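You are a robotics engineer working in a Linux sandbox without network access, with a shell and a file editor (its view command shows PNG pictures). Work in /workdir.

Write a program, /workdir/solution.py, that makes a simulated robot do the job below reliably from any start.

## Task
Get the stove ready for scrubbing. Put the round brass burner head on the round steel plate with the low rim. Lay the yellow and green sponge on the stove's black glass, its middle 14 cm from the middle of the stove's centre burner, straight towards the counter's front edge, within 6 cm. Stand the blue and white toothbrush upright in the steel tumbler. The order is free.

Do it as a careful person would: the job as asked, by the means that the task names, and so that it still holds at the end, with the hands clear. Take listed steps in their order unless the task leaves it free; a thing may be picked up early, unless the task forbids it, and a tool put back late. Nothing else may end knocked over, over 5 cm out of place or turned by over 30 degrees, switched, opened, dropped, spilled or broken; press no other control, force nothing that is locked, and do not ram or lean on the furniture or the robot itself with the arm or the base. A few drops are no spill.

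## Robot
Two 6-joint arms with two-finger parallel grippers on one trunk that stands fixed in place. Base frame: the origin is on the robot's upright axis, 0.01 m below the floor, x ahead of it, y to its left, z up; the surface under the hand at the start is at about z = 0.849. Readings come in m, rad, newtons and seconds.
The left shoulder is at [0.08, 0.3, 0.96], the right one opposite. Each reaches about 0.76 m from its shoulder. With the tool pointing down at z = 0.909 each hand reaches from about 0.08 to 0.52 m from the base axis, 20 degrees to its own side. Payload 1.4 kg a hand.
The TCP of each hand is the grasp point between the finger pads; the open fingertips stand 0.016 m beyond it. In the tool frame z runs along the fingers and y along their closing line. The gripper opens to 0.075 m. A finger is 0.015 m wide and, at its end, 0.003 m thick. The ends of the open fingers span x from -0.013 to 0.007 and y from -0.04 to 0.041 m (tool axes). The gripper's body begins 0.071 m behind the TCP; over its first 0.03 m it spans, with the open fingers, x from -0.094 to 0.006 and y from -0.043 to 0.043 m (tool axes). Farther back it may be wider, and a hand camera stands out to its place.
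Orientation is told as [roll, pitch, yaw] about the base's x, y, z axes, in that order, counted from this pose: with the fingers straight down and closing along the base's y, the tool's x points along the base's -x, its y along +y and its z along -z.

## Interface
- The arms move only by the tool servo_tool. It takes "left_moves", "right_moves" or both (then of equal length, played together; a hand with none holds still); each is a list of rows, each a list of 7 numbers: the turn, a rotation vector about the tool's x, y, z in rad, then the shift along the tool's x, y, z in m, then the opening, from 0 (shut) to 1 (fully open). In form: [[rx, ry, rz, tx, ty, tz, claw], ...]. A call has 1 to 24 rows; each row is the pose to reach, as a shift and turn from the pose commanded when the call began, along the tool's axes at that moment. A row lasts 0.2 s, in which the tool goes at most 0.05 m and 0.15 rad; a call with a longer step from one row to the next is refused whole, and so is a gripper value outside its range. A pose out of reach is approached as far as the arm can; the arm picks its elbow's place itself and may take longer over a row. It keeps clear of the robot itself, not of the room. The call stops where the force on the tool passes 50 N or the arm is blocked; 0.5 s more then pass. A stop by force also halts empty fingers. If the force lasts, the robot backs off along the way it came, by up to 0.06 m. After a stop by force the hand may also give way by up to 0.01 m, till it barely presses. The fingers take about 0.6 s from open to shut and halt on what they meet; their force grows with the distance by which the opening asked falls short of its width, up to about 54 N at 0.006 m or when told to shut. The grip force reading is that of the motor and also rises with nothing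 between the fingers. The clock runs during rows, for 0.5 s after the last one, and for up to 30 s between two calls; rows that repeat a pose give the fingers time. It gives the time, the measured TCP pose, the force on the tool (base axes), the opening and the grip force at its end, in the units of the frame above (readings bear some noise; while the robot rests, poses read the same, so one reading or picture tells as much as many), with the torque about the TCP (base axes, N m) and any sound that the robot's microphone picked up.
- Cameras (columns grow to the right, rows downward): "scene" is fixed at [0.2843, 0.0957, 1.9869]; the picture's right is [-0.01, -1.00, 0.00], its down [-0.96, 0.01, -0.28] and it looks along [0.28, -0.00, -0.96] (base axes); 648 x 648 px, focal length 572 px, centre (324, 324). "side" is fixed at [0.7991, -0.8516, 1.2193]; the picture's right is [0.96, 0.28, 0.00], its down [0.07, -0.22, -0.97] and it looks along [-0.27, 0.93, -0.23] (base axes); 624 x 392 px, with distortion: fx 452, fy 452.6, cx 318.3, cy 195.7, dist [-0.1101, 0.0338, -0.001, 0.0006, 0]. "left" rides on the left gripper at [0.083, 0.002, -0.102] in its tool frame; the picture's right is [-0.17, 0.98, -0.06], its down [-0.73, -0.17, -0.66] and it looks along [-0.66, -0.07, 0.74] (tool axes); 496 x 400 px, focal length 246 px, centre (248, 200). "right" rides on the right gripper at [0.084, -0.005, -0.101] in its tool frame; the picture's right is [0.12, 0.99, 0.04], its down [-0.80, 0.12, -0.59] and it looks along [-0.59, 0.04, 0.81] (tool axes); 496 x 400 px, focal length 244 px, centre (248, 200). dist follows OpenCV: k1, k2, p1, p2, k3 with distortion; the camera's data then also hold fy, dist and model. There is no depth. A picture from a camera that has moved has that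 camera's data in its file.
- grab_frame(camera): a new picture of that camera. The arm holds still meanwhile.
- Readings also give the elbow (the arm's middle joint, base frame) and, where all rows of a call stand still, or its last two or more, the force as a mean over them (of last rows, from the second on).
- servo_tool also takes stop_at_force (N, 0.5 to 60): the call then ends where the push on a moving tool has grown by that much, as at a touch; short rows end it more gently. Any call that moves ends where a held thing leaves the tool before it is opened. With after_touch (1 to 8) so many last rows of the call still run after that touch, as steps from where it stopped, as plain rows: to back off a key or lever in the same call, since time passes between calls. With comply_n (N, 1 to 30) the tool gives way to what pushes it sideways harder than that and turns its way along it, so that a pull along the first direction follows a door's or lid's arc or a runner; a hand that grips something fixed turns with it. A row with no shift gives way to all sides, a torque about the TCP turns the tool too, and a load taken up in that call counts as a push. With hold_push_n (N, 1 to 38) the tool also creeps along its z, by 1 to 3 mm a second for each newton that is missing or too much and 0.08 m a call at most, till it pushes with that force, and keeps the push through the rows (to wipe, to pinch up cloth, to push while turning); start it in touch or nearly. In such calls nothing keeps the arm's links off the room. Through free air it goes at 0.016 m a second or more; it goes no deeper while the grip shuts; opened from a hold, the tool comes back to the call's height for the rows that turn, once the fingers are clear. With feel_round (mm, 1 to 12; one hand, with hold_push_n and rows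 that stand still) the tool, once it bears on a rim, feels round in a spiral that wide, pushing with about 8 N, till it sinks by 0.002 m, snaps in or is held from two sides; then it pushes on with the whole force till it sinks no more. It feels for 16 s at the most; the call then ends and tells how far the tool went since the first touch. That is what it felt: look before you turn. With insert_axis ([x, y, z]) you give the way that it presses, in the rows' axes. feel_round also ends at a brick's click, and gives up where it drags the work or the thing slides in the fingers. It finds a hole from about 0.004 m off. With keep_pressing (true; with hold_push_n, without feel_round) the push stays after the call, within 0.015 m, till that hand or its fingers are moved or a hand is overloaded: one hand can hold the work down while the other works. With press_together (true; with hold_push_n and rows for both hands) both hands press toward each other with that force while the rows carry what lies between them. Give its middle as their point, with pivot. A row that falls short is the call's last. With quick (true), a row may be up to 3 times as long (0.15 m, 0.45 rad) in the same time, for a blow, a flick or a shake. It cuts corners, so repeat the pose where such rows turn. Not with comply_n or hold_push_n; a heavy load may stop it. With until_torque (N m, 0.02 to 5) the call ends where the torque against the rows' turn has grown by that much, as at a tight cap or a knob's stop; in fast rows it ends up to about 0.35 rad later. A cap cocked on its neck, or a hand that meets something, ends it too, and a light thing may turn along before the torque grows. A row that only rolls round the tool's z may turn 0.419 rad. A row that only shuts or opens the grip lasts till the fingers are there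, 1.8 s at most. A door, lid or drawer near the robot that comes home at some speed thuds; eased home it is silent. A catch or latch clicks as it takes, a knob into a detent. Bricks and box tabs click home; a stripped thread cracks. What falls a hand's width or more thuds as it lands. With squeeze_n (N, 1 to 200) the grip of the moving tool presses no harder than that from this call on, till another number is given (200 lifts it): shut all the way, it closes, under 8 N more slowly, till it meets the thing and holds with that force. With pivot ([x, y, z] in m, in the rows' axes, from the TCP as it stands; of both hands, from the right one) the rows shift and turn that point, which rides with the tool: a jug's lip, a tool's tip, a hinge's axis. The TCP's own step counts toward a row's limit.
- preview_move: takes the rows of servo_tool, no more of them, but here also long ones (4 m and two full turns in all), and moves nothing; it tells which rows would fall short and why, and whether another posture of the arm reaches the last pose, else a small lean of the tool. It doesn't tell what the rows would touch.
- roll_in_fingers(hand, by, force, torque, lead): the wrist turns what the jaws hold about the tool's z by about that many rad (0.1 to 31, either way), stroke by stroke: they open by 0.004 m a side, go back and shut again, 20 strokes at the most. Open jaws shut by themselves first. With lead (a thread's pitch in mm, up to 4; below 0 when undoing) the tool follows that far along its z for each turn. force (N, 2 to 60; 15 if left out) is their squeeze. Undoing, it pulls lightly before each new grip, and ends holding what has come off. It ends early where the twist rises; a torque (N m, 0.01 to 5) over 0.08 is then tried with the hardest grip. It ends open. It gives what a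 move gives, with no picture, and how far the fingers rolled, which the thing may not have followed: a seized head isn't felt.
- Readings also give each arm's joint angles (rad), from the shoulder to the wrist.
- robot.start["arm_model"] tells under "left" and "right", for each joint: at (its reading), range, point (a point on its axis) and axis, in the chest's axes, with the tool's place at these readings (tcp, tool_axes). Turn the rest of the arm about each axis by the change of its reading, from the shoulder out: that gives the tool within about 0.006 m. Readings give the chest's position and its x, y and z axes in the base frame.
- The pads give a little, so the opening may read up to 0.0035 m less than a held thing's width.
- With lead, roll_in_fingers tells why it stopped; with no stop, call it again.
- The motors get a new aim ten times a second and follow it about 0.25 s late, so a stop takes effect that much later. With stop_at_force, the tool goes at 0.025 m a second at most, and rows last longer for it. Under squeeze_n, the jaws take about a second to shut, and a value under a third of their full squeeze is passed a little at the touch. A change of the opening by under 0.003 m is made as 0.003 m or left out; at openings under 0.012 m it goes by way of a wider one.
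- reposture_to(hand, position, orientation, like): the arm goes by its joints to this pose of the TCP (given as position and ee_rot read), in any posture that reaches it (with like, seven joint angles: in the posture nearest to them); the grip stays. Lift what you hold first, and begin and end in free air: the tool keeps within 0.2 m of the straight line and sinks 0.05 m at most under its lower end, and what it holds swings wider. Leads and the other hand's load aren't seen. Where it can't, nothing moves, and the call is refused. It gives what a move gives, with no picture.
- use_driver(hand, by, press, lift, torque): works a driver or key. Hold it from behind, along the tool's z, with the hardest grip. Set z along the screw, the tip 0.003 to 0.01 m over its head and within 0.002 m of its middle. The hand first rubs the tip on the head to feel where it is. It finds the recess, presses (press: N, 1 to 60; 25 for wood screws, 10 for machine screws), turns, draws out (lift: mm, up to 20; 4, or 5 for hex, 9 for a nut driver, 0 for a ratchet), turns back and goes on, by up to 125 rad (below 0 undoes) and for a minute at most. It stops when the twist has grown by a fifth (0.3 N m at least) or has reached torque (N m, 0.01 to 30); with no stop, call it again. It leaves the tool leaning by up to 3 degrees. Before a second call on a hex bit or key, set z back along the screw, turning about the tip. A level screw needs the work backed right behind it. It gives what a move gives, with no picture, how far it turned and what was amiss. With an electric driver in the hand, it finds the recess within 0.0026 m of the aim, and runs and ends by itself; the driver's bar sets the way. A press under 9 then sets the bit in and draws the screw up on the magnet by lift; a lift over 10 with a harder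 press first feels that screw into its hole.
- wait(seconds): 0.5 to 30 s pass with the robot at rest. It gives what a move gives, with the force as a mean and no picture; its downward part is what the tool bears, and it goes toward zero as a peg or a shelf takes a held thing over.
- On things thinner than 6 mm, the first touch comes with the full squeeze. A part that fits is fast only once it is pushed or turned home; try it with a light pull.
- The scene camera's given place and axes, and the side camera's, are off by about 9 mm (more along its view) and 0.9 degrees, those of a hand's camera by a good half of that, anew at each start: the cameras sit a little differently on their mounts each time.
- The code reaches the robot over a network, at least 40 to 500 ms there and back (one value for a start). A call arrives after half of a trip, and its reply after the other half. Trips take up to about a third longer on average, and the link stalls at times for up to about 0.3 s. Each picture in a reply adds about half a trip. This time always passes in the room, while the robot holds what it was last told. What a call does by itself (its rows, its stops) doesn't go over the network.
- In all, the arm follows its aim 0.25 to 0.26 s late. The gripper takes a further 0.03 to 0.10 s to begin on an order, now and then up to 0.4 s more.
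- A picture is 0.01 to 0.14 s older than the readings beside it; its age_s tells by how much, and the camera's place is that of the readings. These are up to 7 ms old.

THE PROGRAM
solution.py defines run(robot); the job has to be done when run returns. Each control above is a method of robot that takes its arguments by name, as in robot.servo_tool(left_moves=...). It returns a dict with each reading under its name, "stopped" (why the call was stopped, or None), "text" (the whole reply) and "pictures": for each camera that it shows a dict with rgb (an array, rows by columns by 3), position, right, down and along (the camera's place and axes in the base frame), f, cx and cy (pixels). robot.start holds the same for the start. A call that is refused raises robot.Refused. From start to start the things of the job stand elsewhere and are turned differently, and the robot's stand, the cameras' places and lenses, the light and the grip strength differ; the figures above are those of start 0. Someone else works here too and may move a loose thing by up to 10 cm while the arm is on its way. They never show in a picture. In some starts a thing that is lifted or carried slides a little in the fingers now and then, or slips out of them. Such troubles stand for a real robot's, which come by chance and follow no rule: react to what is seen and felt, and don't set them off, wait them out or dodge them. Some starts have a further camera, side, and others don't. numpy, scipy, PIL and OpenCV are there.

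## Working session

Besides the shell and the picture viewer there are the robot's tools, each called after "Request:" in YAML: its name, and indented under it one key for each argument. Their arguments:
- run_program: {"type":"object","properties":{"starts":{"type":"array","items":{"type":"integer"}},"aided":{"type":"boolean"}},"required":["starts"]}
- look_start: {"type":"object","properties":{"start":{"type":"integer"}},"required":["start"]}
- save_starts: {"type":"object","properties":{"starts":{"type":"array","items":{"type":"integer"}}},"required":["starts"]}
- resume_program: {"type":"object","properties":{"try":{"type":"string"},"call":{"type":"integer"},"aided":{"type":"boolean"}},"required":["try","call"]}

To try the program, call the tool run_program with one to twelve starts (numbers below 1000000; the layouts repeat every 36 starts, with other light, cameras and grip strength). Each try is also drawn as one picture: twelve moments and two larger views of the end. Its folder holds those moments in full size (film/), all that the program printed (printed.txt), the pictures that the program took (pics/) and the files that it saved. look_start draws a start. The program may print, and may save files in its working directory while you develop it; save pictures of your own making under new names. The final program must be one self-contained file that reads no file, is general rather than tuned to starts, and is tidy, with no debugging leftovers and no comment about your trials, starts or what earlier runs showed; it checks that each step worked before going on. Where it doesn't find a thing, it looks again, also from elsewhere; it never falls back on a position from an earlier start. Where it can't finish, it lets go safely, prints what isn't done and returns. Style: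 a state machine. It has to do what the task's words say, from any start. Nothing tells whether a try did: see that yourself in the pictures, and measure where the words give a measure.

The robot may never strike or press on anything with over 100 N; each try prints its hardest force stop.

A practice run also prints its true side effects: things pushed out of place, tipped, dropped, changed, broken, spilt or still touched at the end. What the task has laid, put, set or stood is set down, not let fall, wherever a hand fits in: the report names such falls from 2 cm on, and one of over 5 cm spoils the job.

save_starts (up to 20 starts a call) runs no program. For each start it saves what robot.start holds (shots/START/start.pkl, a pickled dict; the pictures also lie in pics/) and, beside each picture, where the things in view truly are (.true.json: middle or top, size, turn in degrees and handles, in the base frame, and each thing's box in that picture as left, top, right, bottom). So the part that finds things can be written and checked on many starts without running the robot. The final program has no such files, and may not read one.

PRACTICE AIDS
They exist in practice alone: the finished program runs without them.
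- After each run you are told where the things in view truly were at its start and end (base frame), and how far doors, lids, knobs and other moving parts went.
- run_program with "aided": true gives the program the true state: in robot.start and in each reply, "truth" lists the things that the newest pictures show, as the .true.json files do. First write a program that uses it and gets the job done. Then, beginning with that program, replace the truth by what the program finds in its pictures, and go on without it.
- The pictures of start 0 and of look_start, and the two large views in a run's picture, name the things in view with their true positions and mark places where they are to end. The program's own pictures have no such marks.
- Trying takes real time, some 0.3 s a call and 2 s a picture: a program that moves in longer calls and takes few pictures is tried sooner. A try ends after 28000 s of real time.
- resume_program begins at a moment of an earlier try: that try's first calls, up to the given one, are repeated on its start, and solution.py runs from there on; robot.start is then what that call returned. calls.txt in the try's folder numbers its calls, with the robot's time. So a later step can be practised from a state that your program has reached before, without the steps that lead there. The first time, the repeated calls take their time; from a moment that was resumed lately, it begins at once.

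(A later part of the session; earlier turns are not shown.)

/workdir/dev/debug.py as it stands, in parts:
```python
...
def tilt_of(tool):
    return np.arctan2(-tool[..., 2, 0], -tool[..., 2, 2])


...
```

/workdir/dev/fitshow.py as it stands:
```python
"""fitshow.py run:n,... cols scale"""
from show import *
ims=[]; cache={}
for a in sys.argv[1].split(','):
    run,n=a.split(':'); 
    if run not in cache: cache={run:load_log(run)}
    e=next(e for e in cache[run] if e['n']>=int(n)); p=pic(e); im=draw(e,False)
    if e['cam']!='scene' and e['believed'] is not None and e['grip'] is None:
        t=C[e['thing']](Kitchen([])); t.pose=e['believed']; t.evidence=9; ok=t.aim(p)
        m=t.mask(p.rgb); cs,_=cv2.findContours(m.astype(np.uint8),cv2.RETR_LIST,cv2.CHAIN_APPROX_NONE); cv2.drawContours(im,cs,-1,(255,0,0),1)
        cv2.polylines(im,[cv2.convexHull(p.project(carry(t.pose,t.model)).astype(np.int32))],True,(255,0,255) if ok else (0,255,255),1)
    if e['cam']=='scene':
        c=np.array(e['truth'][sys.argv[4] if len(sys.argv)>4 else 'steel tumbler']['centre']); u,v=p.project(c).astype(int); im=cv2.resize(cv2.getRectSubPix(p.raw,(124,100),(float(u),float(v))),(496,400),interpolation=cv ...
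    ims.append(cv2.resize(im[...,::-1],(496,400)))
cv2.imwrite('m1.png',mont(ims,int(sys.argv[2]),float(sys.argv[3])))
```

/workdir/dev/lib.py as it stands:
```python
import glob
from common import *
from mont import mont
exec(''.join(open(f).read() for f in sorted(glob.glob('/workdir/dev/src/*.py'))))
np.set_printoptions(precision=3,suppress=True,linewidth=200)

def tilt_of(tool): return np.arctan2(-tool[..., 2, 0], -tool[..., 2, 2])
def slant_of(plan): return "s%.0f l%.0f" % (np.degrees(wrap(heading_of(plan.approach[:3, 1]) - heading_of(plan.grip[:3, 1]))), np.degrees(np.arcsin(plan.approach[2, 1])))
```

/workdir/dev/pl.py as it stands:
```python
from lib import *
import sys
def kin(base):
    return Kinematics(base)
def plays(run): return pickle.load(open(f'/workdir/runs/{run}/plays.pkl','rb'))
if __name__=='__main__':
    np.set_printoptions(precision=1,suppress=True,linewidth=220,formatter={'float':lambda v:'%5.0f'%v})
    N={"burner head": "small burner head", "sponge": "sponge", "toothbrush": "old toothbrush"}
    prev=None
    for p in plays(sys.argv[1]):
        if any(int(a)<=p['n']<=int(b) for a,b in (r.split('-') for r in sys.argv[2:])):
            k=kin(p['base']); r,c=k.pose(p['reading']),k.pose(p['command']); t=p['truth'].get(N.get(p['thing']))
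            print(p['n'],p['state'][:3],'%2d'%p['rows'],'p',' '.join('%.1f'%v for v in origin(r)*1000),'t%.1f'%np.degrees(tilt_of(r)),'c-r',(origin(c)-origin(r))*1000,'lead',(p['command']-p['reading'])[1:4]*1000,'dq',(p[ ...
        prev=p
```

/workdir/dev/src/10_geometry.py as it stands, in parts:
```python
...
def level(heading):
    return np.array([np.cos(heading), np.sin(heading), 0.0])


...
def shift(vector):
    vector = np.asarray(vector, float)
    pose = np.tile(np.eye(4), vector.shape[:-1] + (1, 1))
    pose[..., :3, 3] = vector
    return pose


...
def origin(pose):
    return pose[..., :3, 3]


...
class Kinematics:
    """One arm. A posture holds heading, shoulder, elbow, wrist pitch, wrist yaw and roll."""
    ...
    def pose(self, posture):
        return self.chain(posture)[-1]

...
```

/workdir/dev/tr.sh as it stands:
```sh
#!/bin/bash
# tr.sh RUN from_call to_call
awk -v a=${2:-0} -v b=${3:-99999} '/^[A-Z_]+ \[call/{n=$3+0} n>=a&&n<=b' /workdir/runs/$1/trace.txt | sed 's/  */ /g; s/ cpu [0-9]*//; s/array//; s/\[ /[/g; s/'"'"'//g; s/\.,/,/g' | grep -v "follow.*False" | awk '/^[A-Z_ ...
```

Request:
run_program:
  starts: [1,9,13,14,15,17,18,22,24,26]
  aided: true

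```text
start 1: the program ran to its end; ended at 239 s after 176 calls; force stops 0; side effects: none; picture: runs/016_start1/film.png
truly, at the start (base frame, m): small burner head middle [0.786, 0.294, 0.961], turned -85.0 degrees; steel plate middle [0.588, 0.078, 0.862], turned 165.0 degrees; sponge middle [0.573, 0.321, 0.865]; gas stove middle [0.94, 0.309, 0.906], turned -85.0 degrees; old toothbrush middle [0.566, -0.264, 0.857], turned 118.0 degrees; steel tumbler middle [0.665, -0.211, 0.895], turned 19.0 degrees; large burner knob middle [0.717, 0.352, 0.909], turned to 0.0 degrees (shut 0.0, open 170.0); small burner knob middle [0.723, 0.286, 0.909], turned to 0.0 degrees (shut 0.0, open 170.0); medium burner knob middle [0.729, 0.22, 0.909], turned to 0.0 degrees (shut 0.0, open 170.0); top stove unit pan drawer middle [0.717, 0.138, 0.729], slid to 0.0 (shut 0.0, open 0.475)
truly, at the end (base frame, m): small burner head middle [0.555, 0.079, 0.865], turned -85.0 degrees; steel plate middle [0.588, 0.078, 0.862], turned 165.0 degrees; sponge middle [0.813, 0.301, 0.965]; gas stove middle [0.94, 0.309, 0.906], turned -85.0 degrees; old toothbrush middle [0.642, -0.28, 0.948], turned 12.0 degrees; steel tumbler middle [0.62, -0.279, 0.895], turned 45.0 degrees
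truly, parts that move: large burner knob turns from 0 (shut) to 170 (open) degrees: 0 at the start, 0 to 0 on the way, 0 at the end; small burner knob turns from 0 (shut) to 170 (open) degrees: 0 at the start, 0 to 0 on the way, 0 at the end; medium burner knob turns from 0 (shut) to 170 (open) degrees: 0 at the start, 0 to 0 on the way, 0 at the end; top stove unit pan drawer slides from 0 (shut) to 475 (open) mm: 0 at the start, 0 to 0 on the way, 0 at the end; middle stove unit pan drawer slides from 0 (shut) to 475 (open) mm: 0 at the start, 0 to 0 on the way, 0 at the end
   ~moved steel tumbler [0.665, -0.211, 0.895] [0.623, -0.257, 0.9] call 124
   ~moved steel tumbler [0.624, -0.257, 0.9] [0.62, -0.279, 0.895] call 128
RESULT head 33 z3 t0 | sponge 21 b161 z116 | brush 22 z99 t84 tumbler t0

start 9: the program ran to its end; ended at 305 s after 193 calls; force stops 0; side effects: none; picture: runs/016_start9/film.png
truly, at the start (base frame, m): small burner head middle [0.72, 0.399, 0.956], turned -96.0 degrees; steel plate middle [0.438, 0.172, 0.857], turned 78.0 degrees; sponge middle [0.4, 0.419, 0.86]; gas stove middle [0.875, 0.383, 0.901], turned -96.0 degrees; old toothbrush middle [0.467, -0.129, 0.852], turned -113.0 degrees; steel tumbler middle [0.557, -0.138, 0.89], turned 140.0 degrees; medium burner knob middle [0.65, 0.338, 0.904], turned to 0.0 degrees (shut 0.0, open 170.0); top stove unit pan drawer middle [0.594, 0.276, 0.724], slid to 0.0 (shut 0.0, open 0.475); pan support middle [0.602, -0.476, 0.87], turned -116.0 degrees; small burner knob middle [0.657, 0.403, 0.904], turned to 0.0 degrees (shut 0.0, open 170.0); large burner knob middle [0.664, 0.469, 0.904], turned to 0.0 degrees (shut 0.0, open 170.0); lighter button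 middle [0.552, -0.612, 0.855], slid to -0.0 (shut 0.0, open 0.016); gas lighter middle [0.542, -0.707, 0.855], turned -96.0 degrees; pan support middle [0.79, -0.387, 0.87], turned -140.0 degrees; medium burner drip tray middle [0.769, 0.149, 0.942], turned -96.0 degrees; middle stove unit pan drawer middle [0.588, 0.277, 0.489], slid to 0.0 (shut 0.0, open 0.475)
truly, at the end (base frame, m): small burner head middle [0.432, 0.18, 0.86], turned -121.0 degrees; steel plate middle [0.438, 0.172, 0.857], turned 78.0 degrees; sponge middle [0.766, 0.391, 0.96]; gas stove middle [0.875, 0.383, 0.901], turned -96.0 degrees; old toothbrush middle [0.578, -0.131, 0.942], turned 22.0 degrees; steel tumbler middle [0.557, -0.138, 0.89], turned 140.0 degrees
truly, parts that move: medium burner knob turns from 0 (shut) to 170 (open) degrees: 0 at the start, 0 to 0 on the way, 0 at the end; top stove unit pan drawer slides from 0 (shut) to 475 (open) mm: 0 at the start, 0 to 0 on the way, 0 at the end; small burner knob turns from 0 (shut) to 170 (open) degrees: 0 at the start, 0 to 0 on the way, 0 at the end; large burner knob turns from 0 (shut) to 170 (open) degrees: 0 at the start, 0 to 0 on the way, 0 at the end; lighter button slides from 0 (shut) to 16 (open) mm: -0 at the start, -0 to -0 on the way, -0 at the end; middle stove unit pan drawer slides from 0 (shut) to 475 (open) mm: 0 at the start, 0 to 0 on the way, 0 at the end
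   ~moved small burner head [0.72, 0.397, 0.956] [0.712, 0.327, 0.956] call 31
   ~moved small burner head [0.712, 0.327, 0.956] [0.71, 0.304, 0.956] call 32
Setback: the right arm stopped short (stopped in row 5 (right hand): the held thing left the tool; the commanded pose is now the measured one)
RESULT head 10 z3 t0 | sponge 4 b143 z116 | brush 22 z98 t83 tumbler t0

start 13: the program ran to its end; ended at 319 s after 173 calls; force stops 0; side effects: none; picture: runs/016_start13/film.png
truly, at the start (base frame, m): small burner head middle [0.602, 0.152, 0.944], turned -88.0 degrees; steel plate middle [0.412, -0.034, 0.845], turned 17.0 degrees; sponge middle [0.294, 0.199, 0.849]; gas stove middle [0.758, 0.158, 0.889], turned -88.0 degrees; old toothbrush middle [0.443, -0.305, 0.841], turned 179.0 degrees; steel tumbler middle [0.458, -0.392, 0.878], turned 92.0 degrees; large burner knob middle [0.537, 0.214, 0.892], turned to 0.0 degrees (shut 0.0, open 170.0); small burner knob middle [0.539, 0.148, 0.892], turned to 0.0 degrees (shut 0.0, open 170.0); medium burner knob middle [0.541, 0.082, 0.892], turned to 0.0 degrees (shut 0.0, open 170.0); large burner drip tray middle [0.669, 0.396, 0.931], turned -88.0 degrees; small burner drip tray middle [0.792, 0.158, 0.931], turned -88.0 degrees; medium burner drip tray middle [0.685, -0.089, 0.931], turned -88.0 degrees
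truly, at the end (base frame, m): small burner head middle [0.436, -0.04, 0.848], turned -116.0 degrees; steel plate middle [0.412, -0.034, 0.845], turned 17.0 degrees; sponge middle [0.649, 0.155, 0.949]; gas stove middle [0.758, 0.158, 0.889], turned -88.0 degrees; old toothbrush middle [0.436, -0.379, 0.921], turned 141.0 degrees; steel tumbler middle [0.458, -0.392, 0.878], turned 92.0 degrees
truly, parts that move: large burner knob turns from 0 (shut) to 170 (open) degrees: 0 at the start, 0 to 0 on the way, 0 at the end; small burner knob turns from 0 (shut) to 170 (open) degrees: 0 at the start, 0 to 0 on the way, 0 at the end; medium burner knob turns from 0 (shut) to 170 (open) degrees: 0 at the start, 0 to 0 on the way, 0 at the end; middle stove unit pan drawer slides from 0 (shut) to 475 (open) mm: 0 at the start, 0 to 0 on the way, 0 at the end; top stove unit pan drawer slides from 0 (shut) to 475 (open) mm: 0 at the start, 0 to 0 on the way, 0 at the end; lighter button slides from 0 (shut) to 16 (open) mm: -0 at the start, -0 to -0 on the way, -0 at the end
RESULT head 25 z3 t0 | sponge 3 b143 z117 | brush 26 z89 t98 tumbler t0

start 14: the program ran to its end; ended at 295 s after 175 calls; force stops 0; side effects: none; picture: runs/016_start14/film.png
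truly, at the start (base frame, m): small burner head middle [0.671, 0.361, 0.95], turned -88.0 degrees; steel plate middle [0.381, 0.202, 0.851], turned -74.0 degrees; sponge middle [0.493, 0.418, 0.855]; gas stove middle [0.84, 0.36, 0.895], turned -86.0 degrees; old toothbrush middle [0.305, -0.143, 0.847], turned 90.0 degrees; steel tumbler middle [0.447, 0.002, 0.884], turned -93.0 degrees; top stove unit pan drawer middle [0.519, 0.248, 0.719], slid to 0.0 (shut 0.0, open 0.475); small burner knob middle [0.622, 0.343, 0.898], turned to 0.0 degrees (shut 0.0, open 170.0); medium burner knob middle [0.626, 0.277, 0.898], turned to 0.0 degrees (shut 0.0, open 170.0); large burner knob middle [0.618, 0.409, 0.898], turned to 0.0 degrees (shut 0.0, open 170.0); pan support middle [0.589, -0.497, 0.864], turned -65.0 degrees; pan support middle [0.747, -0.376, 0.864], turned -76.0 degrees; lighter button middle [0.561, -0.641, 0.849], slid to -0.0 (shut 0.0, open 0.016); medium burner drip tray middle [0.754, 0.128, 0.956], turned -82.0 degrees; pan support middle [0.786, -0.15, 0.864], turned -83.0 degrees; gas lighter middle [0.56, -0.736, 0.849], turned -91.0 degrees
truly, at the end (base frame, m): small burner head middle [0.383, 0.216, 0.854], turned -97.0 degrees; steel plate middle [0.381, 0.202, 0.851], turned -74.0 degrees; sponge middle [0.737, 0.362, 0.955]; gas stove middle [0.84, 0.36, 0.895], turned -86.0 degrees; old toothbrush middle [0.464, 0.018, 0.928], turned 49.0 degrees; steel tumbler middle [0.448, 0.002, 0.884], turned -94.0 degrees
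truly, parts that move: top stove unit pan drawer slides from 0 (shut) to 475 (open) mm: 0 at the start, 0 to 0 on the way, 0 at the end; small burner knob turns from 0 (shut) to 170 (open) degrees: 0 at the start, 0 to 0 on the way, 0 at the end; medium burner knob turns from 0 (shut) to 170 (open) degrees: 0 at the start, 0 to 0 on the way, 0 at the end; large burner knob turns from 0 (shut) to 170 (open) degrees: 0 at the start, 0 to 0 on the way, 0 at the end; lighter button slides from 0 (shut) to 16 (open) mm: -0 at the start, -0 to -0 on the way, -0 at the end; hood light switch turns from -8 (shut) to 8 (open) degrees: -8 at the start, -8 to -8 on the way, -8 at the end; middle stove unit pan drawer slides from 0 (shut) to 475 (open) mm: 0 at the start, 0 to 0 on the way, 0 at the end
   ~moved small burner head [0.671, 0.361, 0.95] [0.703, 0.276, 0.95] call 30
RESULT head 14 z3 t0 | sponge 3 b137 z117 | brush 23 z90 t61 tumbler t0

start 15: the program ran to its end; ended at 1149 s after 953 calls; force stops 0; side effects: none; picture: runs/016_start15/film.png
truly, at the start (base frame, m): small burner head middle [0.72, -0.06, 0.944], turned -106.0 degrees; steel plate middle [0.437, -0.304, 0.845], turned -83.0 degrees; sponge middle [0.42, -0.012, 0.848]; gas stove middle [0.869, -0.101, 0.889], turned -106.0 degrees; old toothbrush middle [0.353, -0.614, 0.84], turned 75.0 degrees; steel tumbler middle [0.443, -0.545, 0.878], turned 73.0 degrees; top stove unit pan drawer middle [0.57, -0.251, 0.712], slid to 0.0 (shut 0.0, open 0.475); medium burner knob middle [0.64, -0.109, 0.892], turned to 0.0 degrees (shut 0.0, open 170.0); medium burner drip tray middle [0.726, -0.314, 0.93], turned -106.0 degrees; small burner knob middle [0.658, -0.045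, 0.892], turned to 0.0 degrees (shut 0.0, open 170.0); basin of soapy water middle [0.732, 0.51, 0.874], turned -91.0 degrees; large burner knob middle [0.676, 0.018, 0.892], turned to 0.0 degrees (shut 0.0, open 170.0); middle stove unit pan drawer middle [0.564, -0.25, 0.477], slid to 0.0 (shut 0.0, open 0.475)
truly, at the end (base frame, m): small burner head middle [0.4, -0.302, 0.848], turned -121.0 degrees; steel plate middle [0.437, -0.304, 0.845], turned -83.0 degrees; sponge middle [0.42, -0.012, 0.848]; gas stove middle [0.869, -0.101, 0.889], turned -106.0 degrees; old toothbrush middle [0.353, -0.614, 0.84], turned 75.0 degrees; steel tumbler middle [0.443, -0.545, 0.878], turned 73.0 degrees
truly, parts that move: top stove unit pan drawer slides from 0 (shut) to 475 (open) mm: 0 at the start, 0 to 0 on the way, 0 at the end; medium burner knob turns from 0 (shut) to 170 (open) degrees: 0 at the start, 0 to 0 on the way, 0 at the end; small burner knob turns from 0 (shut) to 170 (open) degrees: 0 at the start, 0 to 0 on the way, 0 at the end; large burner knob turns from 0 (shut) to 170 (open) degrees: 0 at the start, 0 to 0 on the way, 0 at the end; middle stove unit pan drawer slides from 0 (shut) to 475 (open) mm: 0 at the start, 0 to 0 on the way, 0 at the end
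   ~moved small burner head [0.72, -0.06, 0.944] [0.709, -0.124, 0.944] call 31
Setback: the sponge is gone from under the hand
The sponge is NOT on the glass before the centre burner.
The toothbrush is NOT upright in the tumbler.
RESULT head 37 z3 t0 | sponge 353 b492 z16 | brush 113 z8 t0 tumbler t0

start 17: the program ran to its end; ended at 269 s after 167 calls; force stops 0; side effects: none; picture: runs/016_start17/film.png
truly, at the start (base frame, m): small burner head middle [0.662, 0.024, 0.954], turned -101.0 degrees; steel plate middle [0.421, -0.199, 0.855], turned -81.0 degrees; sponge middle [0.464, 0.028, 0.859]; gas stove middle [0.814, -0.005, 0.899], turned -101.0 degrees; old toothbrush middle [0.392, -0.524, 0.851], turned -168.0 degrees; steel tumbler middle [0.463, -0.411, 0.889], turned 3.0 degrees; top stove unit pan drawer middle [0.543, -0.144, 0.723], slid to 0.0 (shut 0.0, open 0.475); large burner knob middle [0.612, 0.099, 0.902], turned to 0.0 degrees (shut 0.0, open 170.0); medium burner drip tray middle [0.688, -0.229, 0.941], turned -101.0 degrees; medium burner knob middle [0.586, -0.03, 0.902], turned to 0.0 degrees (shut 0.0, open 170.0); small burner knob middle [0.599, 0.035, 0.902], turned to 0.0 degrees (shut 0.0, open 170.0); large burner drip tray middle [0.782, 0.247, 0.941], turned -101.0 degrees; right vessel cupboard door middle [0.395, 0.307, 0.458], turned to 0.0 degrees (shut 0.0, open 108.0); middle stove unit pan drawer middle [0.537, -0.143, 0.487], slid to 0.0 (shut 0.0, open 0.475)
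truly, at the end (base frame, m): small burner head middle [0.41, -0.191, 0.858], turned -129.0 degrees; steel plate middle [0.421, -0.199, 0.855], turned -81.0 degrees; sponge middle [0.709, 0.002, 0.959]; gas stove middle [0.814, -0.005, 0.899], turned -101.0 degrees; old toothbrush middle [0.482, -0.419, 0.932], turned -19.0 degrees; steel tumbler middle [0.461, -0.411, 0.889], turned 3.0 degrees
truly, parts that move: top stove unit pan drawer slides from 0 (shut) to 475 (open) mm: 0 at the start, 0 to 0 on the way, 0 at the end; large burner knob turns from 0 (shut) to 170 (open) degrees: 0 at the start, 0 to 0 on the way, 0 at the end; medium burner knob turns from 0 (shut) to 170 (open) degrees: 0 at the start, 0 to 0 on the way, 0 at the end; small burner knob turns from 0 (shut) to 170 (open) degrees: 0 at the start, 0 to 0 on the way, 0 at the end; right vessel cupboard door turns from 0 (shut) to 108 (open) degrees: 0 at the start, 0 to 0 on the way, 0 at the end; middle stove unit pan drawer slides from 0 (shut) to 475 (open) mm: 0 at the start, 0 to 0 on the way, 0 at the end
   ~moved old toothbrush [0.392, -0.524, 0.851] [0.388, -0.551, 0.851] call 122
   ~moved old toothbrush [0.388, -0.551, 0.851] [0.375, -0.611, 0.851] call 123
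RESULT head 14 z3 t0 | sponge 4 b139 z117 | brush 22 z90 t61 tumbler t0

start 18: the program ran to its end; ended at 276 s after 199 calls; force stops 0; side effects: none; picture: runs/016_start18/film.png
truly, at the start (base frame, m): small burner head middle [0.702, 0.034, 0.958], turned -83.0 degrees; steel plate middle [0.5, -0.154, 0.859], turned -6.0 degrees; sponge middle [0.431, 0.049, 0.862]; gas stove middle [0.856, 0.053, 0.903], turned -83.0 degrees; old toothbrush middle [0.535, -0.507, 0.854], turned -179.0 degrees; steel tumbler middle [0.577, -0.404, 0.892], turned 7.0 degrees; large burner knob middle [0.631, 0.091, 0.906], turned to 0.0 degrees (shut 0.0, open 170.0); top stove unit pan drawer middle [0.606, -0.113, 0.726], slid to 0.0 (shut 0.0, open 0.475); large burner drip tray middle [0.748, 0.283, 0.944], turned -83.0 degrees; medium burner knob middle [0.647, -0.041, 0.906], turned to 0.0 degrees (shut 0.0, open 170.0); small burner knob middle [0.639, 0.025, 0.906], turned to 0.0 degrees (shut 0.0, open 170.0); medium burner drip tray middle [0.804, -0.198, 0.944], turned -83.0 degrees; right vessel cupboard door middle [0.358, 0.293, 0.461], turned to 0.0 degrees (shut 0.0, open 108.0)
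truly, at the end (base frame, m): small burner head middle [0.488, -0.143, 0.862], turned -116.0 degrees; steel plate middle [0.5, -0.154, 0.859], turned -6.0 degrees; sponge middle [0.737, 0.04, 0.962]; gas stove middle [0.856, 0.053, 0.903], turned -83.0 degrees; old toothbrush middle [0.625, -0.421, 0.933], turned 117.0 degrees; steel tumbler middle [0.641, -0.443, 0.892], turned 8.0 degrees
truly, parts that move: large burner knob turns from 0 (shut) to 170 (open) degrees: 0 at the start, 0 to 0 on the way, 0 at the end; top stove unit pan drawer slides from 0 (shut) to 475 (open) mm: 0 at the start, 0 to 0 on the way, 0 at the end; medium burner knob turns from 0 (shut) to 170 (open) degrees: 0 at the start, 0 to 0 on the way, 0 at the end; small burner knob turns from 0 (shut) to 170 (open) degrees: 0 at the start, 0 to 0 on the way, 0 at the end; right vessel cupboard door turns from 0 (shut) to 108 (open) degrees: 0 at the start, 0 to 0 on the way, 0 at the end; middle stove unit pan drawer slides from 0 (shut) to 475 (open) mm: 0 at the start, 0 to 0 on the way, 0 at the end
   ~moved steel tumbler [0.577, -0.404, 0.892] [0.64, -0.443, 0.892] call 121
RESULT head 16 z3 t0 | sponge 14 b154 z116 | brush 27 z87 t110 tumbler t0

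start 22: the program ran to its end; ended at 462 s after 243 calls; force stops 0; side effects: none; picture: runs/016_start22/film.png
truly, at the start (base frame, m): small burner head middle [0.723, 0.121, 0.948], turned -85.0 degrees; steel plate middle [0.509, -0.065, 0.849], turned -72.0 degrees; sponge middle [0.436, 0.167, 0.852]; gas stove middle [0.878, 0.136, 0.893], turned -85.0 degrees; old toothbrush middle [0.512, -0.399, 0.844], turned 13.0 degrees; steel tumbler middle [0.513, -0.323, 0.882], turned -172.0 degrees; large burner knob middle [0.655, 0.179, 0.896], turned to 0.0 degrees (shut 0.0, open 170.0); small burner knob middle [0.661, 0.113, 0.896], turned to 0.0 degrees (shut 0.0, open 170.0); medium burner knob middle [0.667, 0.048, 0.896], turned to 0.0 degrees (shut 0.0, open 170.0); large burner drip tray middle [0.776, 0.369, 0.934], turned -85.0 degrees; top stove unit pan drawer middle [0.637, -0.009, 0.716], slid to 0.0 (shut 0.0, open 0.475); right vessel cupboard door middle [0.406, 0.406, 0.451], turned to 0.0 degrees (shut 0.0, open 108.0)
truly, at the end (base frame, m): small burner head middle [0.473, -0.074, 0.852], turned -75.0 degrees; steel plate middle [0.509, -0.065, 0.849], turned -72.0 degrees; sponge middle [0.766, 0.129, 0.952]; gas stove middle [0.878, 0.136, 0.893], turned -85.0 degrees; old toothbrush middle [0.588, -0.3, 0.926], turned 16.0 degrees; steel tumbler middle [0.566, -0.302, 0.882], turned -174.0 degrees
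truly, parts that move: large burner knob turns from 0 (shut) to 170 (open) degrees: 0 at the start, 0 to 0 on the way, 0 at the end; small burner knob turns from 0 (shut) to 170 (open) degrees: 0 at the start, 0 to 0 on the way, 0 at the end; medium burner knob turns from 0 (shut) to 170 (open) degrees: 0 at the start, 0 to 0 on the way, 0 at the end; top stove unit pan drawer slides from 0 (shut) to 475 (open) mm: 0 at the start, 0 to 0 on the way, 0 at the end; right vessel cupboard door turns from 0 (shut) to 108 (open) degrees: 0 at the start, 0 to 0 on the way, 0 at the end; middle stove unit pan drawer slides from 0 (shut) to 475 (open) mm: 0 at the start, 0 to 0 on the way, 0 at the end; lighter button slides from 0 (shut) to 16 (open) mm: -0 at the start, -0 to -0 on the way, -0 at the end
   ~moved steel tumbler [0.513, -0.323, 0.882] [0.563, -0.308, 0.882] call 135
Setback: the toothbrush slipped out
   ~moved steel tumbler [0.563, -0.308, 0.882] [0.565, -0.302, 0.882] call 200
RESULT head 37 z3 t0 | sponge 6 b146 z116 | brush 22 z90 t61 tumbler t0

start 24: the program ran to its end; ended at 321 s after 223 calls; force stops 0; side effects: none; picture: runs/016_start24/film.png
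truly, at the start (base frame, m): small burner head middle [0.716, 0.391, 0.96], turned -96.0 degrees; steel plate middle [0.442, 0.201, 0.861], turned -92.0 degrees; sponge middle [0.58, 0.431, 0.864]; gas stove middle [0.871, 0.377, 0.905], turned -96.0 degrees; old toothbrush middle [0.434, -0.132, 0.856], turned 70.0 degrees; steel tumbler middle [0.564, -0.083, 0.894], turned -114.0 degrees; pan support middle [0.582, -0.421, 0.874], turned -49.0 degrees; top stove unit pan drawer middle [0.591, 0.268, 0.728], slid to 0.0 (shut 0.0, open 0.475); medium burner knob middle [0.646, 0.33, 0.908], turned to 0.0 degrees (shut 0.0, open 170.0); small burner knob middle [0.653, 0.396, 0.908], turned to 0.0 degrees (shut 0.0, open 170.0); large burner knob middle [0.659, 0.461, 0.908], turned to 0.0 degrees (shut 0.0, open 170.0); pan support middle [0.787, -0.339, 0.874], turned -75.0 degrees; medium burner drip tray middle [0.766, 0.142, 0.946], turned -96.0 degrees; gas lighter middle [0.545, -0.715, 0.859], turned -96.0 degrees; middle stove unit pan drawer middle [0.585, 0.269, 0.493], slid to 0.0 (shut 0.0, open 0.475)
truly, at the end (base frame, m): small burner head middle [0.408, 0.2, 0.864], turned -116.0 degrees; steel plate middle [0.442, 0.201, 0.861], turned -92.0 degrees; sponge middle [0.751, 0.391, 0.964]; gas stove middle [0.871, 0.377, 0.905], turned -96.0 degrees; old toothbrush middle [0.583, -0.072, 0.938], turned 25.0 degrees; steel tumbler middle [0.564, -0.083, 0.894], turned -114.0 degrees
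truly, parts that move: top stove unit pan drawer slides from 0 (shut) to 475 (open) mm: 0 at the start, 0 to 0 on the way, 0 at the end; medium burner knob turns from 0 (shut) to 170 (open) degrees: 0 at the start, 0 to 0 on the way, 0 at the end; small burner knob turns from 0 (shut) to 170 (open) degrees: 0 at the start, 0 to 0 on the way, 0 at the end; large burner knob turns from 0 (shut) to 170 (open) degrees: 0 at the start, 0 to 0 on the way, 0 at the end; middle stove unit pan drawer slides from 0 (shut) to 475 (open) mm: 0 at the start, 0 to 0 on the way, 0 at the end; lighter button slides from 0 (shut) to 16 (open) mm: -0 at the start, -0 to -0 on the way, -0 at the end
Setback: the right arm stopped short (stopped in row 5 (right hand): the held thing left the tool; the commanded pose is now the measured one)
   ~moved old toothbrush [0.429, -0.131, 0.856] [0.364, -0.113, 0.857] call 175
RESULT head 34 z3 t0 | sponge 15 b155 z116 | brush 22 z90 t61 tumbler t0

start 26: the program ran to its end; ended at 265 s after 175 calls; force stops 0; side effects: none; picture: runs/016_start26/film.png
truly, at the start (base frame, m): small burner head middle [0.656, -0.107, 0.952], turned -92.0 degrees; steel plate middle [0.442, -0.327, 0.853], turned 172.0 degrees; sponge middle [0.518, -0.052, 0.856]; gas stove middle [0.812, -0.113, 0.897], turned -92.0 degrees; old toothbrush middle [0.382, -0.517, 0.849], turned 170.0 degrees; steel tumbler middle [0.453, -0.65, 0.886], turned -115.0 degrees; top stove unit pan drawer middle [0.539, -0.238, 0.721], slid to 0.0 (shut 0.0, open 0.475); medium burner knob middle [0.59, -0.173, 0.9], turned to 0.0 degrees (shut 0.0, open 170.0); small burner knob middle [0.593, -0.107, 0.9], turned to 0.0 degrees (shut 0.0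, open 170.0); large burner knob middle [0.596, -0.041, 0.9], turned to 0.0 degrees (shut 0.0, open 170.0); medium burner drip tray middle [0.721, -0.353, 0.938], turned -92.0 degrees; large burner drip tray middle [0.741, 0.131, 0.938], turned -92.0 degrees; basin of soapy water middle [0.704, 0.571, 0.882], turned -92.0 degrees; right vessel cupboard door middle [0.358, 0.202, 0.455], turned to 0.0 degrees (shut 0.0, open 108.0)
truly, at the end (base frame, m): small burner head middle [0.427, -0.33, 0.856], turned -116.0 degrees; steel plate middle [0.442, -0.327, 0.853], turned 172.0 degrees; sponge middle [0.701, -0.106, 0.956]; gas stove middle [0.812, -0.113, 0.897], turned -92.0 degrees; old toothbrush middle [0.429, -0.659, 0.927], turned -161.0 degrees; steel tumbler middle [0.455, -0.651, 0.886], turned -115.0 degrees
truly, parts that move: top stove unit pan drawer slides from 0 (shut) to 475 (open) mm: 0 at the start, 0 to 0 on the way, 0 at the end; medium burner knob turns from 0 (shut) to 170 (open) degrees: 0 at the start, 0 to 0 on the way, 0 at the end; small burner knob turns from 0 (shut) to 170 (open) degrees: 0 at the start, 0 to 0 on the way, 0 at the end; large burner knob turns from 0 (shut) to 170 (open) degrees: 0 at the start, 0 to 0 on the way, 0 at the end; right vessel cupboard door turns from 0 (shut) to 108 (open) degrees: 0 at the start, 0 to 0 on the way, 0 at the end
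RESULT head 15 z3 t0 | sponge 6 b145 z116 | brush 27 z87 t113 tumbler t0
```

```bash
cd /workdir/dev; W=120 ./tr.sh 016_start15 66 110 | cut -c1-420; grep -n "plan toothbrush" ../runs/016_start15/trace.txt | head -1; awk '/plan toothbrush/{b++} b>=3&&b<=4' ../runs/016_start15/trace.txt | cut -c1-140 | sed 's/  */ /g' | head -24
```

```text
CHOOS 66: plan sponge (cost 0.67, right, tilt 60, x 0.027, q, ([59, 41, 90, 44, 60, 85.]), skew 0 lean 0, stop, None);
APPRO 66: aim True misfit 2.47 scale 1.001 err [-12.5 16.9 -2.4];
CHOOS 71: plan sponge (cost 0.67, right, tilt 60, x 0.027, q, ([61, 34, 103, 23, 58, 67.]), skew 0 lean 0, stop, None);
APPRO 71: aim True misfit 1.15 scale 1.012 err [-8.7 8.1 5. ];
ALIGN 75: settle 0 miss [-2.8 0.2 -1.7]; aim True misfit 1.44 scale 0.992 err [-12.5 20.3 -2.7]; settle 10 miss [-10.5 22.3 6.8]; aim True misfit 0.80 scale 1.005 err [-25.3 14.1 1.9]; settle 10 miss [-17.7 18.8 4.5]; aim True misfit 0.57 scale 1.003 err [-40.1 5. 4.9];
CHOOS 100: plan sponge (cost 0.75, right, tilt 60, x 0.017, q, ([58, 18, 132, -17, 43, 33.]), skew 0 lean 0, stop, None);
APPRO 100: aim True misfit 0.39 scale 1.005 err [-12.5 1. 7. ];
CHOOS 104: plan sponge (cost 0.67, right, tilt 60, x 0.027, q, ([60, 39, 91, 47, 60, 87.]), skew 0 lean 0, stop, None);
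APPRO 104: aim False misfit 5.47 scale 0.969 err [-12.5 1. 7. ]; aim True misfit 0.19 scale 1.017 err [-7. -5.9 10. ];
ALIGN 110: settle 0 miss [-0.1 -0.6 0.2]; aim True misfit 0.92 scale 0.994 err [-11.8 9.1 4.4]; settle 2 miss [-1.7 1.3 -2.6]; aim True misfit 1.65 scale 0.994 err [-15.2 22.7 -2.7]; settle 10 miss [2.9 22.2 11.1]; aim False misfit 4.08 scale 0.982 err [-15.2 22.7 -2.7];Setback: the sponge is gone from under the hand;
```

```bash
cd /workdir/dev; for s in 9 22 24; do echo "== $s"; awk '/plan toothbrush/{b=1} b' ../runs/016_start$s/trace.txt | grep -E "plan|touch|held|Setback|GRASP|TRANS|moved" | sed 's/  */ /g; s/array//; s/'"'"'//g' | cut -c1-170 | head -14; done
```

```text
== 9
 plan toothbrush (cost 1.07, right, tilt -16, x 0.039, q, ([ 5., 29., 101., 45., -15., 106.]), skew 11 lean 0, stop, None)
 plan toothbrush (cost 1.21, right, tilt -16, x 0.039, q, ([ 8., 28., 102., 45., -15., 109.]), skew 11 lean 0, stop, None)
GRASP [call 136 t 214 cpu 36]
 touch -3.5 miss [ 0.2 0.1 -3.6] z: 878.5/1 870.7/2 866.4/2 862.4/2 859.0/3 858.6/5 858.4/6 858.1/7
 !call 146 servo_tool stopped in row 5 (right hand): the held thing left the tool; the commanded pose is now the measured one [stopped in row 5 (right hand): the held thi
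Setback: the right arm stopped short (stopped in row 5 (right hand): the held thing left the tool; the commanded pose is now the measured one)
 plan toothbrush (cost 0.84, right, tilt -0, x 0.035, q, ([ 14., 33., 90., 57., -0., 104.]), skew 11 lean 0, stop, None)
GRASP [call 160 t 257 cpu 40]
 touch 1.3 miss [-0.8 -0.7 1.3] z: 879.1/1 869.3/0 865.8/2 861.9/2 859.1/4 858.8/6 858.6/8 858.5/10
 held misfit 0.29 scale 0.995 open 0.0072 seen err [-1.2 -2.8 -1. ] yaw 1 tilt 8/0 | assumed err [-0.6 -5.1 1. ] yaw 1 tilt 8/1 | swing 0 slide [ 2.3 -0.5 2.2]
TRANSPORT [call 171 t 271 cpu 40]
 held misfit 0.66 scale 0.984 open 0.0072 seen err [4.9 5. 5. ] yaw -2 tilt 83/85 | assumed err [-0.1 3. 6.7] yaw -2 tilt 83/84 | swing -2 slide [1.3 0.3 4.6]
 touch 9.0 miss [ 9.1 0. -0.6] z: 1078.0/1 1068.3/3 1058.0/2 1047.7/2 1037.5/3 1027.6/2 1017.5/2 1007.4/3 997.4/2 994.2/3 990.5/2 987.2/3 986.6/3
== 22
 plan toothbrush (cost 4.47, right, tilt 10, x 0.033, q, ([-11., 59., 46., 65., -2., -13.]), skew -11 lean 0, stop, None)
 plan toothbrush (cost 13.62, right, tilt 10, x 0.033, q, ([-14., 57., 50., 62., -7., 14.]), skew -40 lean 9, stop, None)
 plan toothbrush (cost 20.92, right, tilt 10, x 0.033, q, ([-16., 55., 53., 60., -14., 11.]), skew -40 lean 16, stop, None)
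GRASP [call 172 t 344 cpu 95]
 touch 2.5 miss [ 0.7 -0.4 2.4] z: 874.3/0 868.0/2 864.1/2 860.5/4 860.4/6 860.0/6 860.0/8 860.0/10
Setback: the toothbrush slipped out
 plan toothbrush (cost 7.51, right, tilt 10, x 0.033, q, ([-12., 60., 43., 68., -6., -9.]), skew 0 lean 5, stop, None)
 plan toothbrush (cost 7.81, right, tilt 10, x 0.033, q, ([-12., 60., 44., 66., -4., 4.]), skew -11 lean 5, stop, None)
 plan toothbrush (cost 9.08, right, tilt 10, x 0.033, q, ([-14., 60., 44., 66., -9., 2.]), skew -11 lean 9, stop, None)
 ~moved steel tumbler [0.563, -0.308, 0.882] [0.565, -0.302, 0.882] call 200
GRASP [call 208 t 404 cpu 103]
 touch 5.1 miss [-0.9 -1.5 5.2] z: 871.1/3 856.6/4 856.1/1 856.2/6 856.0/6
 held misfit 0.57 scale 0.995 open 0.0075 seen err [ 6.1 0.3 -2.9] yaw -6 tilt 3/10 | assumed err [5.9 2.2 2.7] yaw -5 tilt 3/9 | swing -3 slide [ 0.5 -2.7 3.2]
TRANSPORT [call 216 t 416 cpu 103]
== 24
 plan toothbrush (cost 0.67, right, tilt -0, x 0.035, q, ([ 30., 49., 62., 69., -0., -41.]), skew 0 lean 0, stop, None)
 plan toothbrush (cost 0.68, right, tilt 10, x 0.033, q, ([ 28., 38., 79., 55., -7., -41.]), skew 0 lean 0, stop, None)
GRASP [call 157 t 231 cpu 35]
 touch 7.1 miss [ 1.1 -0.1 7. ] z: 874.7/-1 868.2/1 864.5/2 864.4/5 864.3/6 864.1/8
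 !call 165 servo_tool stopped in row 5 (right hand): the held thing left the tool; the commanded pose is now the measured one [stopped in row 5 (right hand): the held thi
Setback: the right arm stopped short (stopped in row 5 (right hand): the held thing left the tool; the commanded pose is now the measured one)
 plan toothbrush (cost 0.60, right, tilt -0, x 0.035, q, ([ 31., 46., 67., 67., -0., -39.]), skew 0 lean 0, stop, None)
 ~moved old toothbrush [0.429, -0.131, 0.856] [0.364, -0.113, 0.857] call 175
 plan toothbrush (cost 0.60, right, tilt -0, x 0.035, q, ([ 37., 37., 82., 61., -0., -24.]), skew 0 lean 0, stop, None)
GRASP [call 192 t 280 cpu 40]
 touch 5.6 miss [-0.2 0.1 5.6] z: 874.1/2 867.0/2 863.7/3 863.4/5 863.2/9 863.4/9
 held misfit 0.59 scale 0.992 open 0.0075 seen err [ 3.5 1.3 -0.5] yaw -1 tilt 1/3 | assumed err [3.9 3. 1. ] yaw -1 tilt 1/1 | swing 2 slide [ 1.4 -0.4 2.9]
TRANSPORT [call 201 t 290 cpu 40]
 held misfit 0.57 scale 0.989 open 0.0075 seen err [ 7.5 -0.2 3.7] yaw -5 tilt 83/82 | assumed err [ 4.3 -1.4 5.1] yaw -5 tilt 83/83 | swing 1 slide [ 0.9 -0.1 3.9]
```

```bash
cd /workdir/dev; grep -m2 calib ../runs/016_start15/trace.txt; python3 - <<'E'
from pl import *
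np.set_printoptions(precision=1,suppress=True,linewidth=220,formatter={'float':lambda v:'%5.1f'%v})
for p in plays('016_start15'):
    if 76<=p['n']<=90:
        k=kin(p['base']); r=k.pose(p['reading'])
        print(p['n'],p['rows'],origin(r)*1000,np.degrees(p['reading']),np.degrees(p['command']-p['reading']))
E
python3 fitshow.py 016_start15:68,016_start15:73,016_start15:77,016_start15:106 4 0.75; sed -n 117,160p src/10_geometry.py
```

```text
   calib right [-0.   0.2  0.5  1.3 -1.4 -1.8] mount [5.6 3.7 3.7] counter 0.8282 [0.832, 0.946] ties 50 stove [-2.1  6.9] goal [760.4 -89.6 928.2] edge -5.4
76 1 [364.1  47.0 909.1] [ 62.5  44.5  66.8  67.2  54.0  73.5] [ -0.3   0.3   0.0  -0.4  -0.4  -0.5]
77 5 [383.5  13.4 900.2] [ 59.9  30.8  95.8  36.3  60.1  74.2] [ -0.2  -0.8   0.4  -0.3   0.3  -0.2]
79 1 [379.2  14.8 903.6] [ 60.3  29.2  97.3  34.8  59.3  72.7] [  0.3  -0.7   0.2  -0.2  -0.3  -0.1]
80 1 [375.0  16.5 905.1] [ 60.6  27.8  98.9  33.1  58.1  71.4] [  0.2  -0.7   0.1   0.0  -0.5  -0.3]
81 1 [372.8  16.2 907.6] [ 60.4  26.6  99.6  32.9  56.6  70.4] [ -0.1  -0.9   0.8  -1.1  -0.5  -0.7]
82 1 [370.2  16.6 909.8] [ 60.4  24.8 101.7  30.2  55.4  68.3] [ -0.2  -0.6   0.1   0.1  -0.1  -0.0]
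83 1 [370.3  14.4 914.0] [ 60.3  23.9 102.3  30.0  55.3  67.7] [ -0.3  -1.0   1.0  -1.1  -0.5  -0.9]
84 1 [369.3  11.7 914.2] [ 60.0  22.5 104.2  27.8  54.4  65.6] [ -0.2  -0.7   0.5  -0.4  -0.1  -0.2]
85 1 [367.5   8.4 908.7] [ 60.0  22.4 105.7  26.5  54.4  64.3] [ -0.2  -0.6   0.5  -0.5  -0.0  -0.3]
86 1 [365.6   4.7 902.5] [ 60.0  22.4 107.2  25.1  54.4  63.1] [ -0.2  -0.6   0.4  -0.5  -0.1  -0.6]
87 1 [363.8   2.3 897.2] [ 60.0  22.3 108.6  23.4  54.0  61.2] [ -0.2  -0.7   0.4  -0.3  -0.1  -0.2]
88 1 [362.1  -1.8 891.9] [ 60.0  22.3 109.9  22.4  54.1  60.3] [ -0.3  -0.9   0.6  -0.7  -0.2  -0.7]
90 1 [358.0   0.7 895.3] [ 60.3  20.7 111.4  20.7  52.7  58.4] [  0.2  -0.7   0.5  -0.4  -0.3  -0.2]
class Kinematics:
    """One arm. A posture holds heading, shoulder, elbow, wrist pitch, wrist yaw and roll."""

    SHOULDER, UPPER, FORE, CRANK, WRIST = 0.02, 0.264, 0.2522, 0.2402, 0.074
    TCP = np.array([0.044, 0.0, 0.1663])
    LOW = np.array([-2.58, -1.53, 0.24, -1.535, -1.535, -2.059])
    HIGH = np.array([2.58, 2.05, 3.05, 1.535, 1.535, 2.059])

    def __init__(self, base):
        self.base = base

    def chain(self, posture):
        """The places of shoulder, elbow and wrist, and the poses of the wrist's hub and of the tool."""
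        heading, shoulder_angle, elbow_angle, wrist_angle, yaw, roll = np.moveaxis(posture, -1, 0)
        plane = turn(2, heading)

        def link(length, angle):
            return length * (plane[..., :3, 0] * np.sin(angle)[..., None] + UP * np.cos(angle)[..., None])

        pitch = shoulder_angle + elbow_angle + wrist_angle
        shoulder = self.base + self.SHOULDER * plane[..., :3, 0]
        elbow = shoulder + link(self.UPPER, shoulder_angle)
        wrist = elbow + link(self.FORE, shoulder_angle + elbow_angle - self.CRANK)
        hub = shift(wrist + link(self.WRIST, pitch)) @ plane @ turn(1, pitch)
        return shoulder, elbow, wrist, hub, hub @ turn(0, yaw) @ turn(2, roll) @ shift(self.TCP)

    def pose(self, posture):
        return self.chain(posture)[-1]

    def posture(self, pose):
        """The posture for a pose of the tool. Out of reach, its elbow is at the lower limit."""
        hub = origin(pose @ shift(-self.TCP)) - self.base
        heading = heading_of(hub)
        axes = turn(2, -heading) @ pose
        pitch = wrap(np.arctan2(axes[..., 0, 2], axes[..., 2, 2]) - 2.2) + 2.2
        yaw = -np.arcsin(np.clip(axes[..., 1, 2], -1, 1))
        roll = np.arctan2(axes[..., 1, 0], axes[..., 1, 1])
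        out = np.hypot(hub[..., 0], hub[..., 1]) - self.SHOULDER - self.WRIST * np.sin(pitch)
        high = hub[..., 2] - self.WRIST * np.cos(pitch)
        cosine = (out ** 2 + high ** 2 - self.UPPER ** 2 - self.FORE ** 2) / (2 * self.UPPER * self.FORE)
        bend = np.arccos(np.clip(cosine, -1, 1))
        shoulder = np.arctan2(out, high) - np.arctan2(self.FORE * np.sin(bend), self.UPPER + self.FORE * np.cos(bend))
        elbow = bend + self.CRANK
        return np.stack([heading, shoulder, elbow, pitch - shoulder - elbow, yaw, roll], -1)
```

View /workdir/dev/m1.png

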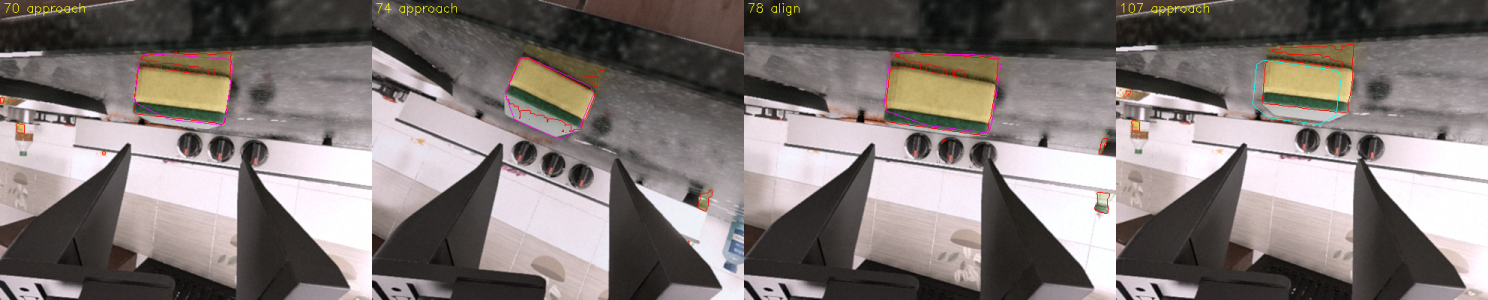

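```bash
cd /workdir/dev; cat > grips.py <<'E'
"""grips.py RUNS: every closing on the brush, and what followed"""
from pl import *
np.set_printoptions(precision=1,suppress=True,linewidth=220,formatter={'float':lambda v:'%.0f'%v})
for run in sys.argv[1:]:
    run=run.split('/')[-1]; P=plays(run)
    for i,p in enumerate(P):
        if p['thing']=='toothbrush' and p['state']=='grasp' and p['rows']==3 and p['opening']<P[i-1]['opening']-0.005:
            k=Kinematics(p['true_base']); tool=k.pose(p['reading']+p['offsets'])
            s='%s %d tilt %.0f lean %.0f Fz %.0f:'%(run[2:],p['n'],np.degrees(tilt_of(tool)),np.degrees(np.arcsin(tool[2,1])),P[i-1]['force'][2])
            t=p['truth']['old toothbrush']; s+=' x %.0f'%(1000*(origin(tool@shift([0,0,.012]))-t['centre'])@level(np.radians(t['yaw'])))
            for q in P[i-1:i+4]:
                t=q['truth']['old toothbrush']; s+=' | o%.1f g%.0f z%.0f t%s'%(q['opening']*1000,q['grip'],1000*(t['centre'][2]-P[i-1]['truth']['old toothbrush']['centre'][2]),t.get('tilt'))
                if q['opening']<.002 or q['state']!='grasp': break
            print(s)
E
python3 grips.py ../runs/016_* ../runs/011_start[25] ../runs/012_start2
```

```text
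6_start1 149 tilt -9 lean 1 Fz 8: x 39 | o29.8 g0 z0 t0 | o8.0 g8 z0 t0 | o7.8 g7 z26 t1 | o7.8 g7 z201 t84
6_start13 143 tilt 40 lean 0 Fz 14: x 9 | o29.7 g0 z0 t0 | o9.9 g29 z0 t0 | o9.9 g30 z25 t1 | o9.9 g30 z229 t84
6_start14 149 tilt -0 lean 0 Fz 10: x 36 | o30.4 g0 z0 t0 | o7.7 g36 z0 t1 | o7.7 g35 z26 t1 | o7.7 g35 z201 t83
6_start17 142 tilt -1 lean 0 Fz 8: x 40 | o30.6 g0 z0 t0 | o7.7 g14 z0 t2 | o7.7 g14 z24 t1 | o7.6 g13 z206 t86
6_start18 143 tilt 21 lean -0 Fz 10: x 7 | o30.4 g0 z0 t0 | o10.6 g18 z0 t0 | o10.6 g19 z20 t1 | o10.6 g19 z22 t3
6_start18 174 tilt -8 lean 1 Fz 4: x 38 | o30.4 g0 z0 t0 | o7.6 g10 z0 t0 | o7.6 g11 z26 t1 | o7.6 g11 z204 t84
6_start22 181 tilt 12 lean 16 Fz 10: x 39 | o52.8 g0 z0 t0 | o8.8 g12 z0 t3 | o0.0 g3 z0 t0
6_start22 214 tilt 11 lean 9 Fz 6: x 42 | o34.6 g0 z0 t0 | o7.5 g11 z0 t3 | o7.5 g11 z30 t3 | o7.5 g11 z200 t79
6_start24 164 tilt 11 lean 0 Fz 8: x 41 | o30.4 g1 z0 t0 | o7.3 g12 z1 t1 | o0.0 g13 z0 t11
6_start24 199 tilt 1 lean 0 Fz 9: x 39 | o29.6 g0 z0 t0 | o7.5 g36 z0 t0 | o7.5 g36 z25 t1 | o7.5 g37 z200 t83
6_start26 117 tilt 1 lean -1 Fz 10: x 14 | o30.0 g0 z0 t0 | o10.2 g12 z0 t0 | o10.2 g12 z23 t1 | o10.2 g12 z26 t0
6_start26 150 tilt -1 lean 0 Fz 10: x 35 | o29.7 g0 z0 t0 | o7.9 g30 z0 t0 | o7.9 g29 z23 t1 | o7.9 g29 z200 t84
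6_start9 145 tilt -18 lean 0 Fz 7: x 36 | o33.3 g0 z0 t0 | o7.8 g10 z1 t10 | o0.0 g7 z0 t11
6_start9 169 tilt -1 lean 0 Fz 10: x 39 | o33.4 g0 z0 t11 | o7.2 g35 z0 t8 | o7.2 g35 z23 t8 | o7.2 g35 z197 t83
1_start2 118 tilt -17 lean -26 Fz 8: x 39 | o44.1 g0 z0 t0 | o0.0 g0 z0 t11
1_start2 142 tilt 42 lean -26 Fz 6: x 47 | o44.1 g0 z0 t0 | o0.2 g0 z0 t0
1_start2 163 tilt 41 lean -25 Fz 7: x 31 | o43.9 g0 z0 t0 | o8.1 g39 z0 t13 | o7.9 g38 z24 t16 | o0.0 g37 z-3 t174
1_start2 189 tilt 42 lean -8 Fz 8: x 43 | o43.9 g0 z0 t174 | o7.6 g41 z1 t161 | o7.6 g42 z23 t160 | o0.0 g0 z3 t0
1_start2 213 tilt 31 lean 0 Fz 8: x -10 | o43.9 g0 z0 t0 | o12.1 g41 z0 t2 | o12.1 g42 z30 t2 | o12.1 g42 z28 t2
1_start2 247 tilt -7 lean 1 Fz 9: x 34 | o43.9 g0 z0 t0 | o7.7 g42 z0 t3 | o7.7 g43 z26 t3 | o7.7 g42 z211 t84
1_start5 132 tilt -0 lean -0 Fz 10: x 37 | o44.0 g0 z0 t0 | o7.6 g42 z0 t9 | o7.6 g43 z26 t9 | o0.0 g46 z0 t11
1_start5 166 tilt -16 lean -17 Fz 6: x 36 | o43.8 g0 z0 t11 | o0.0 g46 z0 t0
1_start5 191 tilt -8 lean -1 Fz 6: x 38 | o44.0 g0 z0 t0 | o7.6 g50 z0 t2 | o7.6 g49 z26 t1 | o7.6 g50 z201 t83
2_start2 146 tilt 47 lean -11 Fz 7: x -44 | o52.9 g1 z0 t0 | o13.9 g37 z1 t21 | o13.9 g36 z20 t22 | o0.0 g3 z0 t11
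2_start2 172 tilt 39 lean 0 Fz 7: x 25 | o30.6 g0 z0 t11 | o8.6 g39 z0 t0 | o8.6 g38 z31 t1 | o8.6 g38 z29 t2
2_start2 210 tilt -0 lean 1 Fz 8: x 32 | o29.9 g0 z0 t0 | o7.7 g43 z0 t1 | o7.7 g43 z25 t0 | o7.7 g43 z207 t75
```

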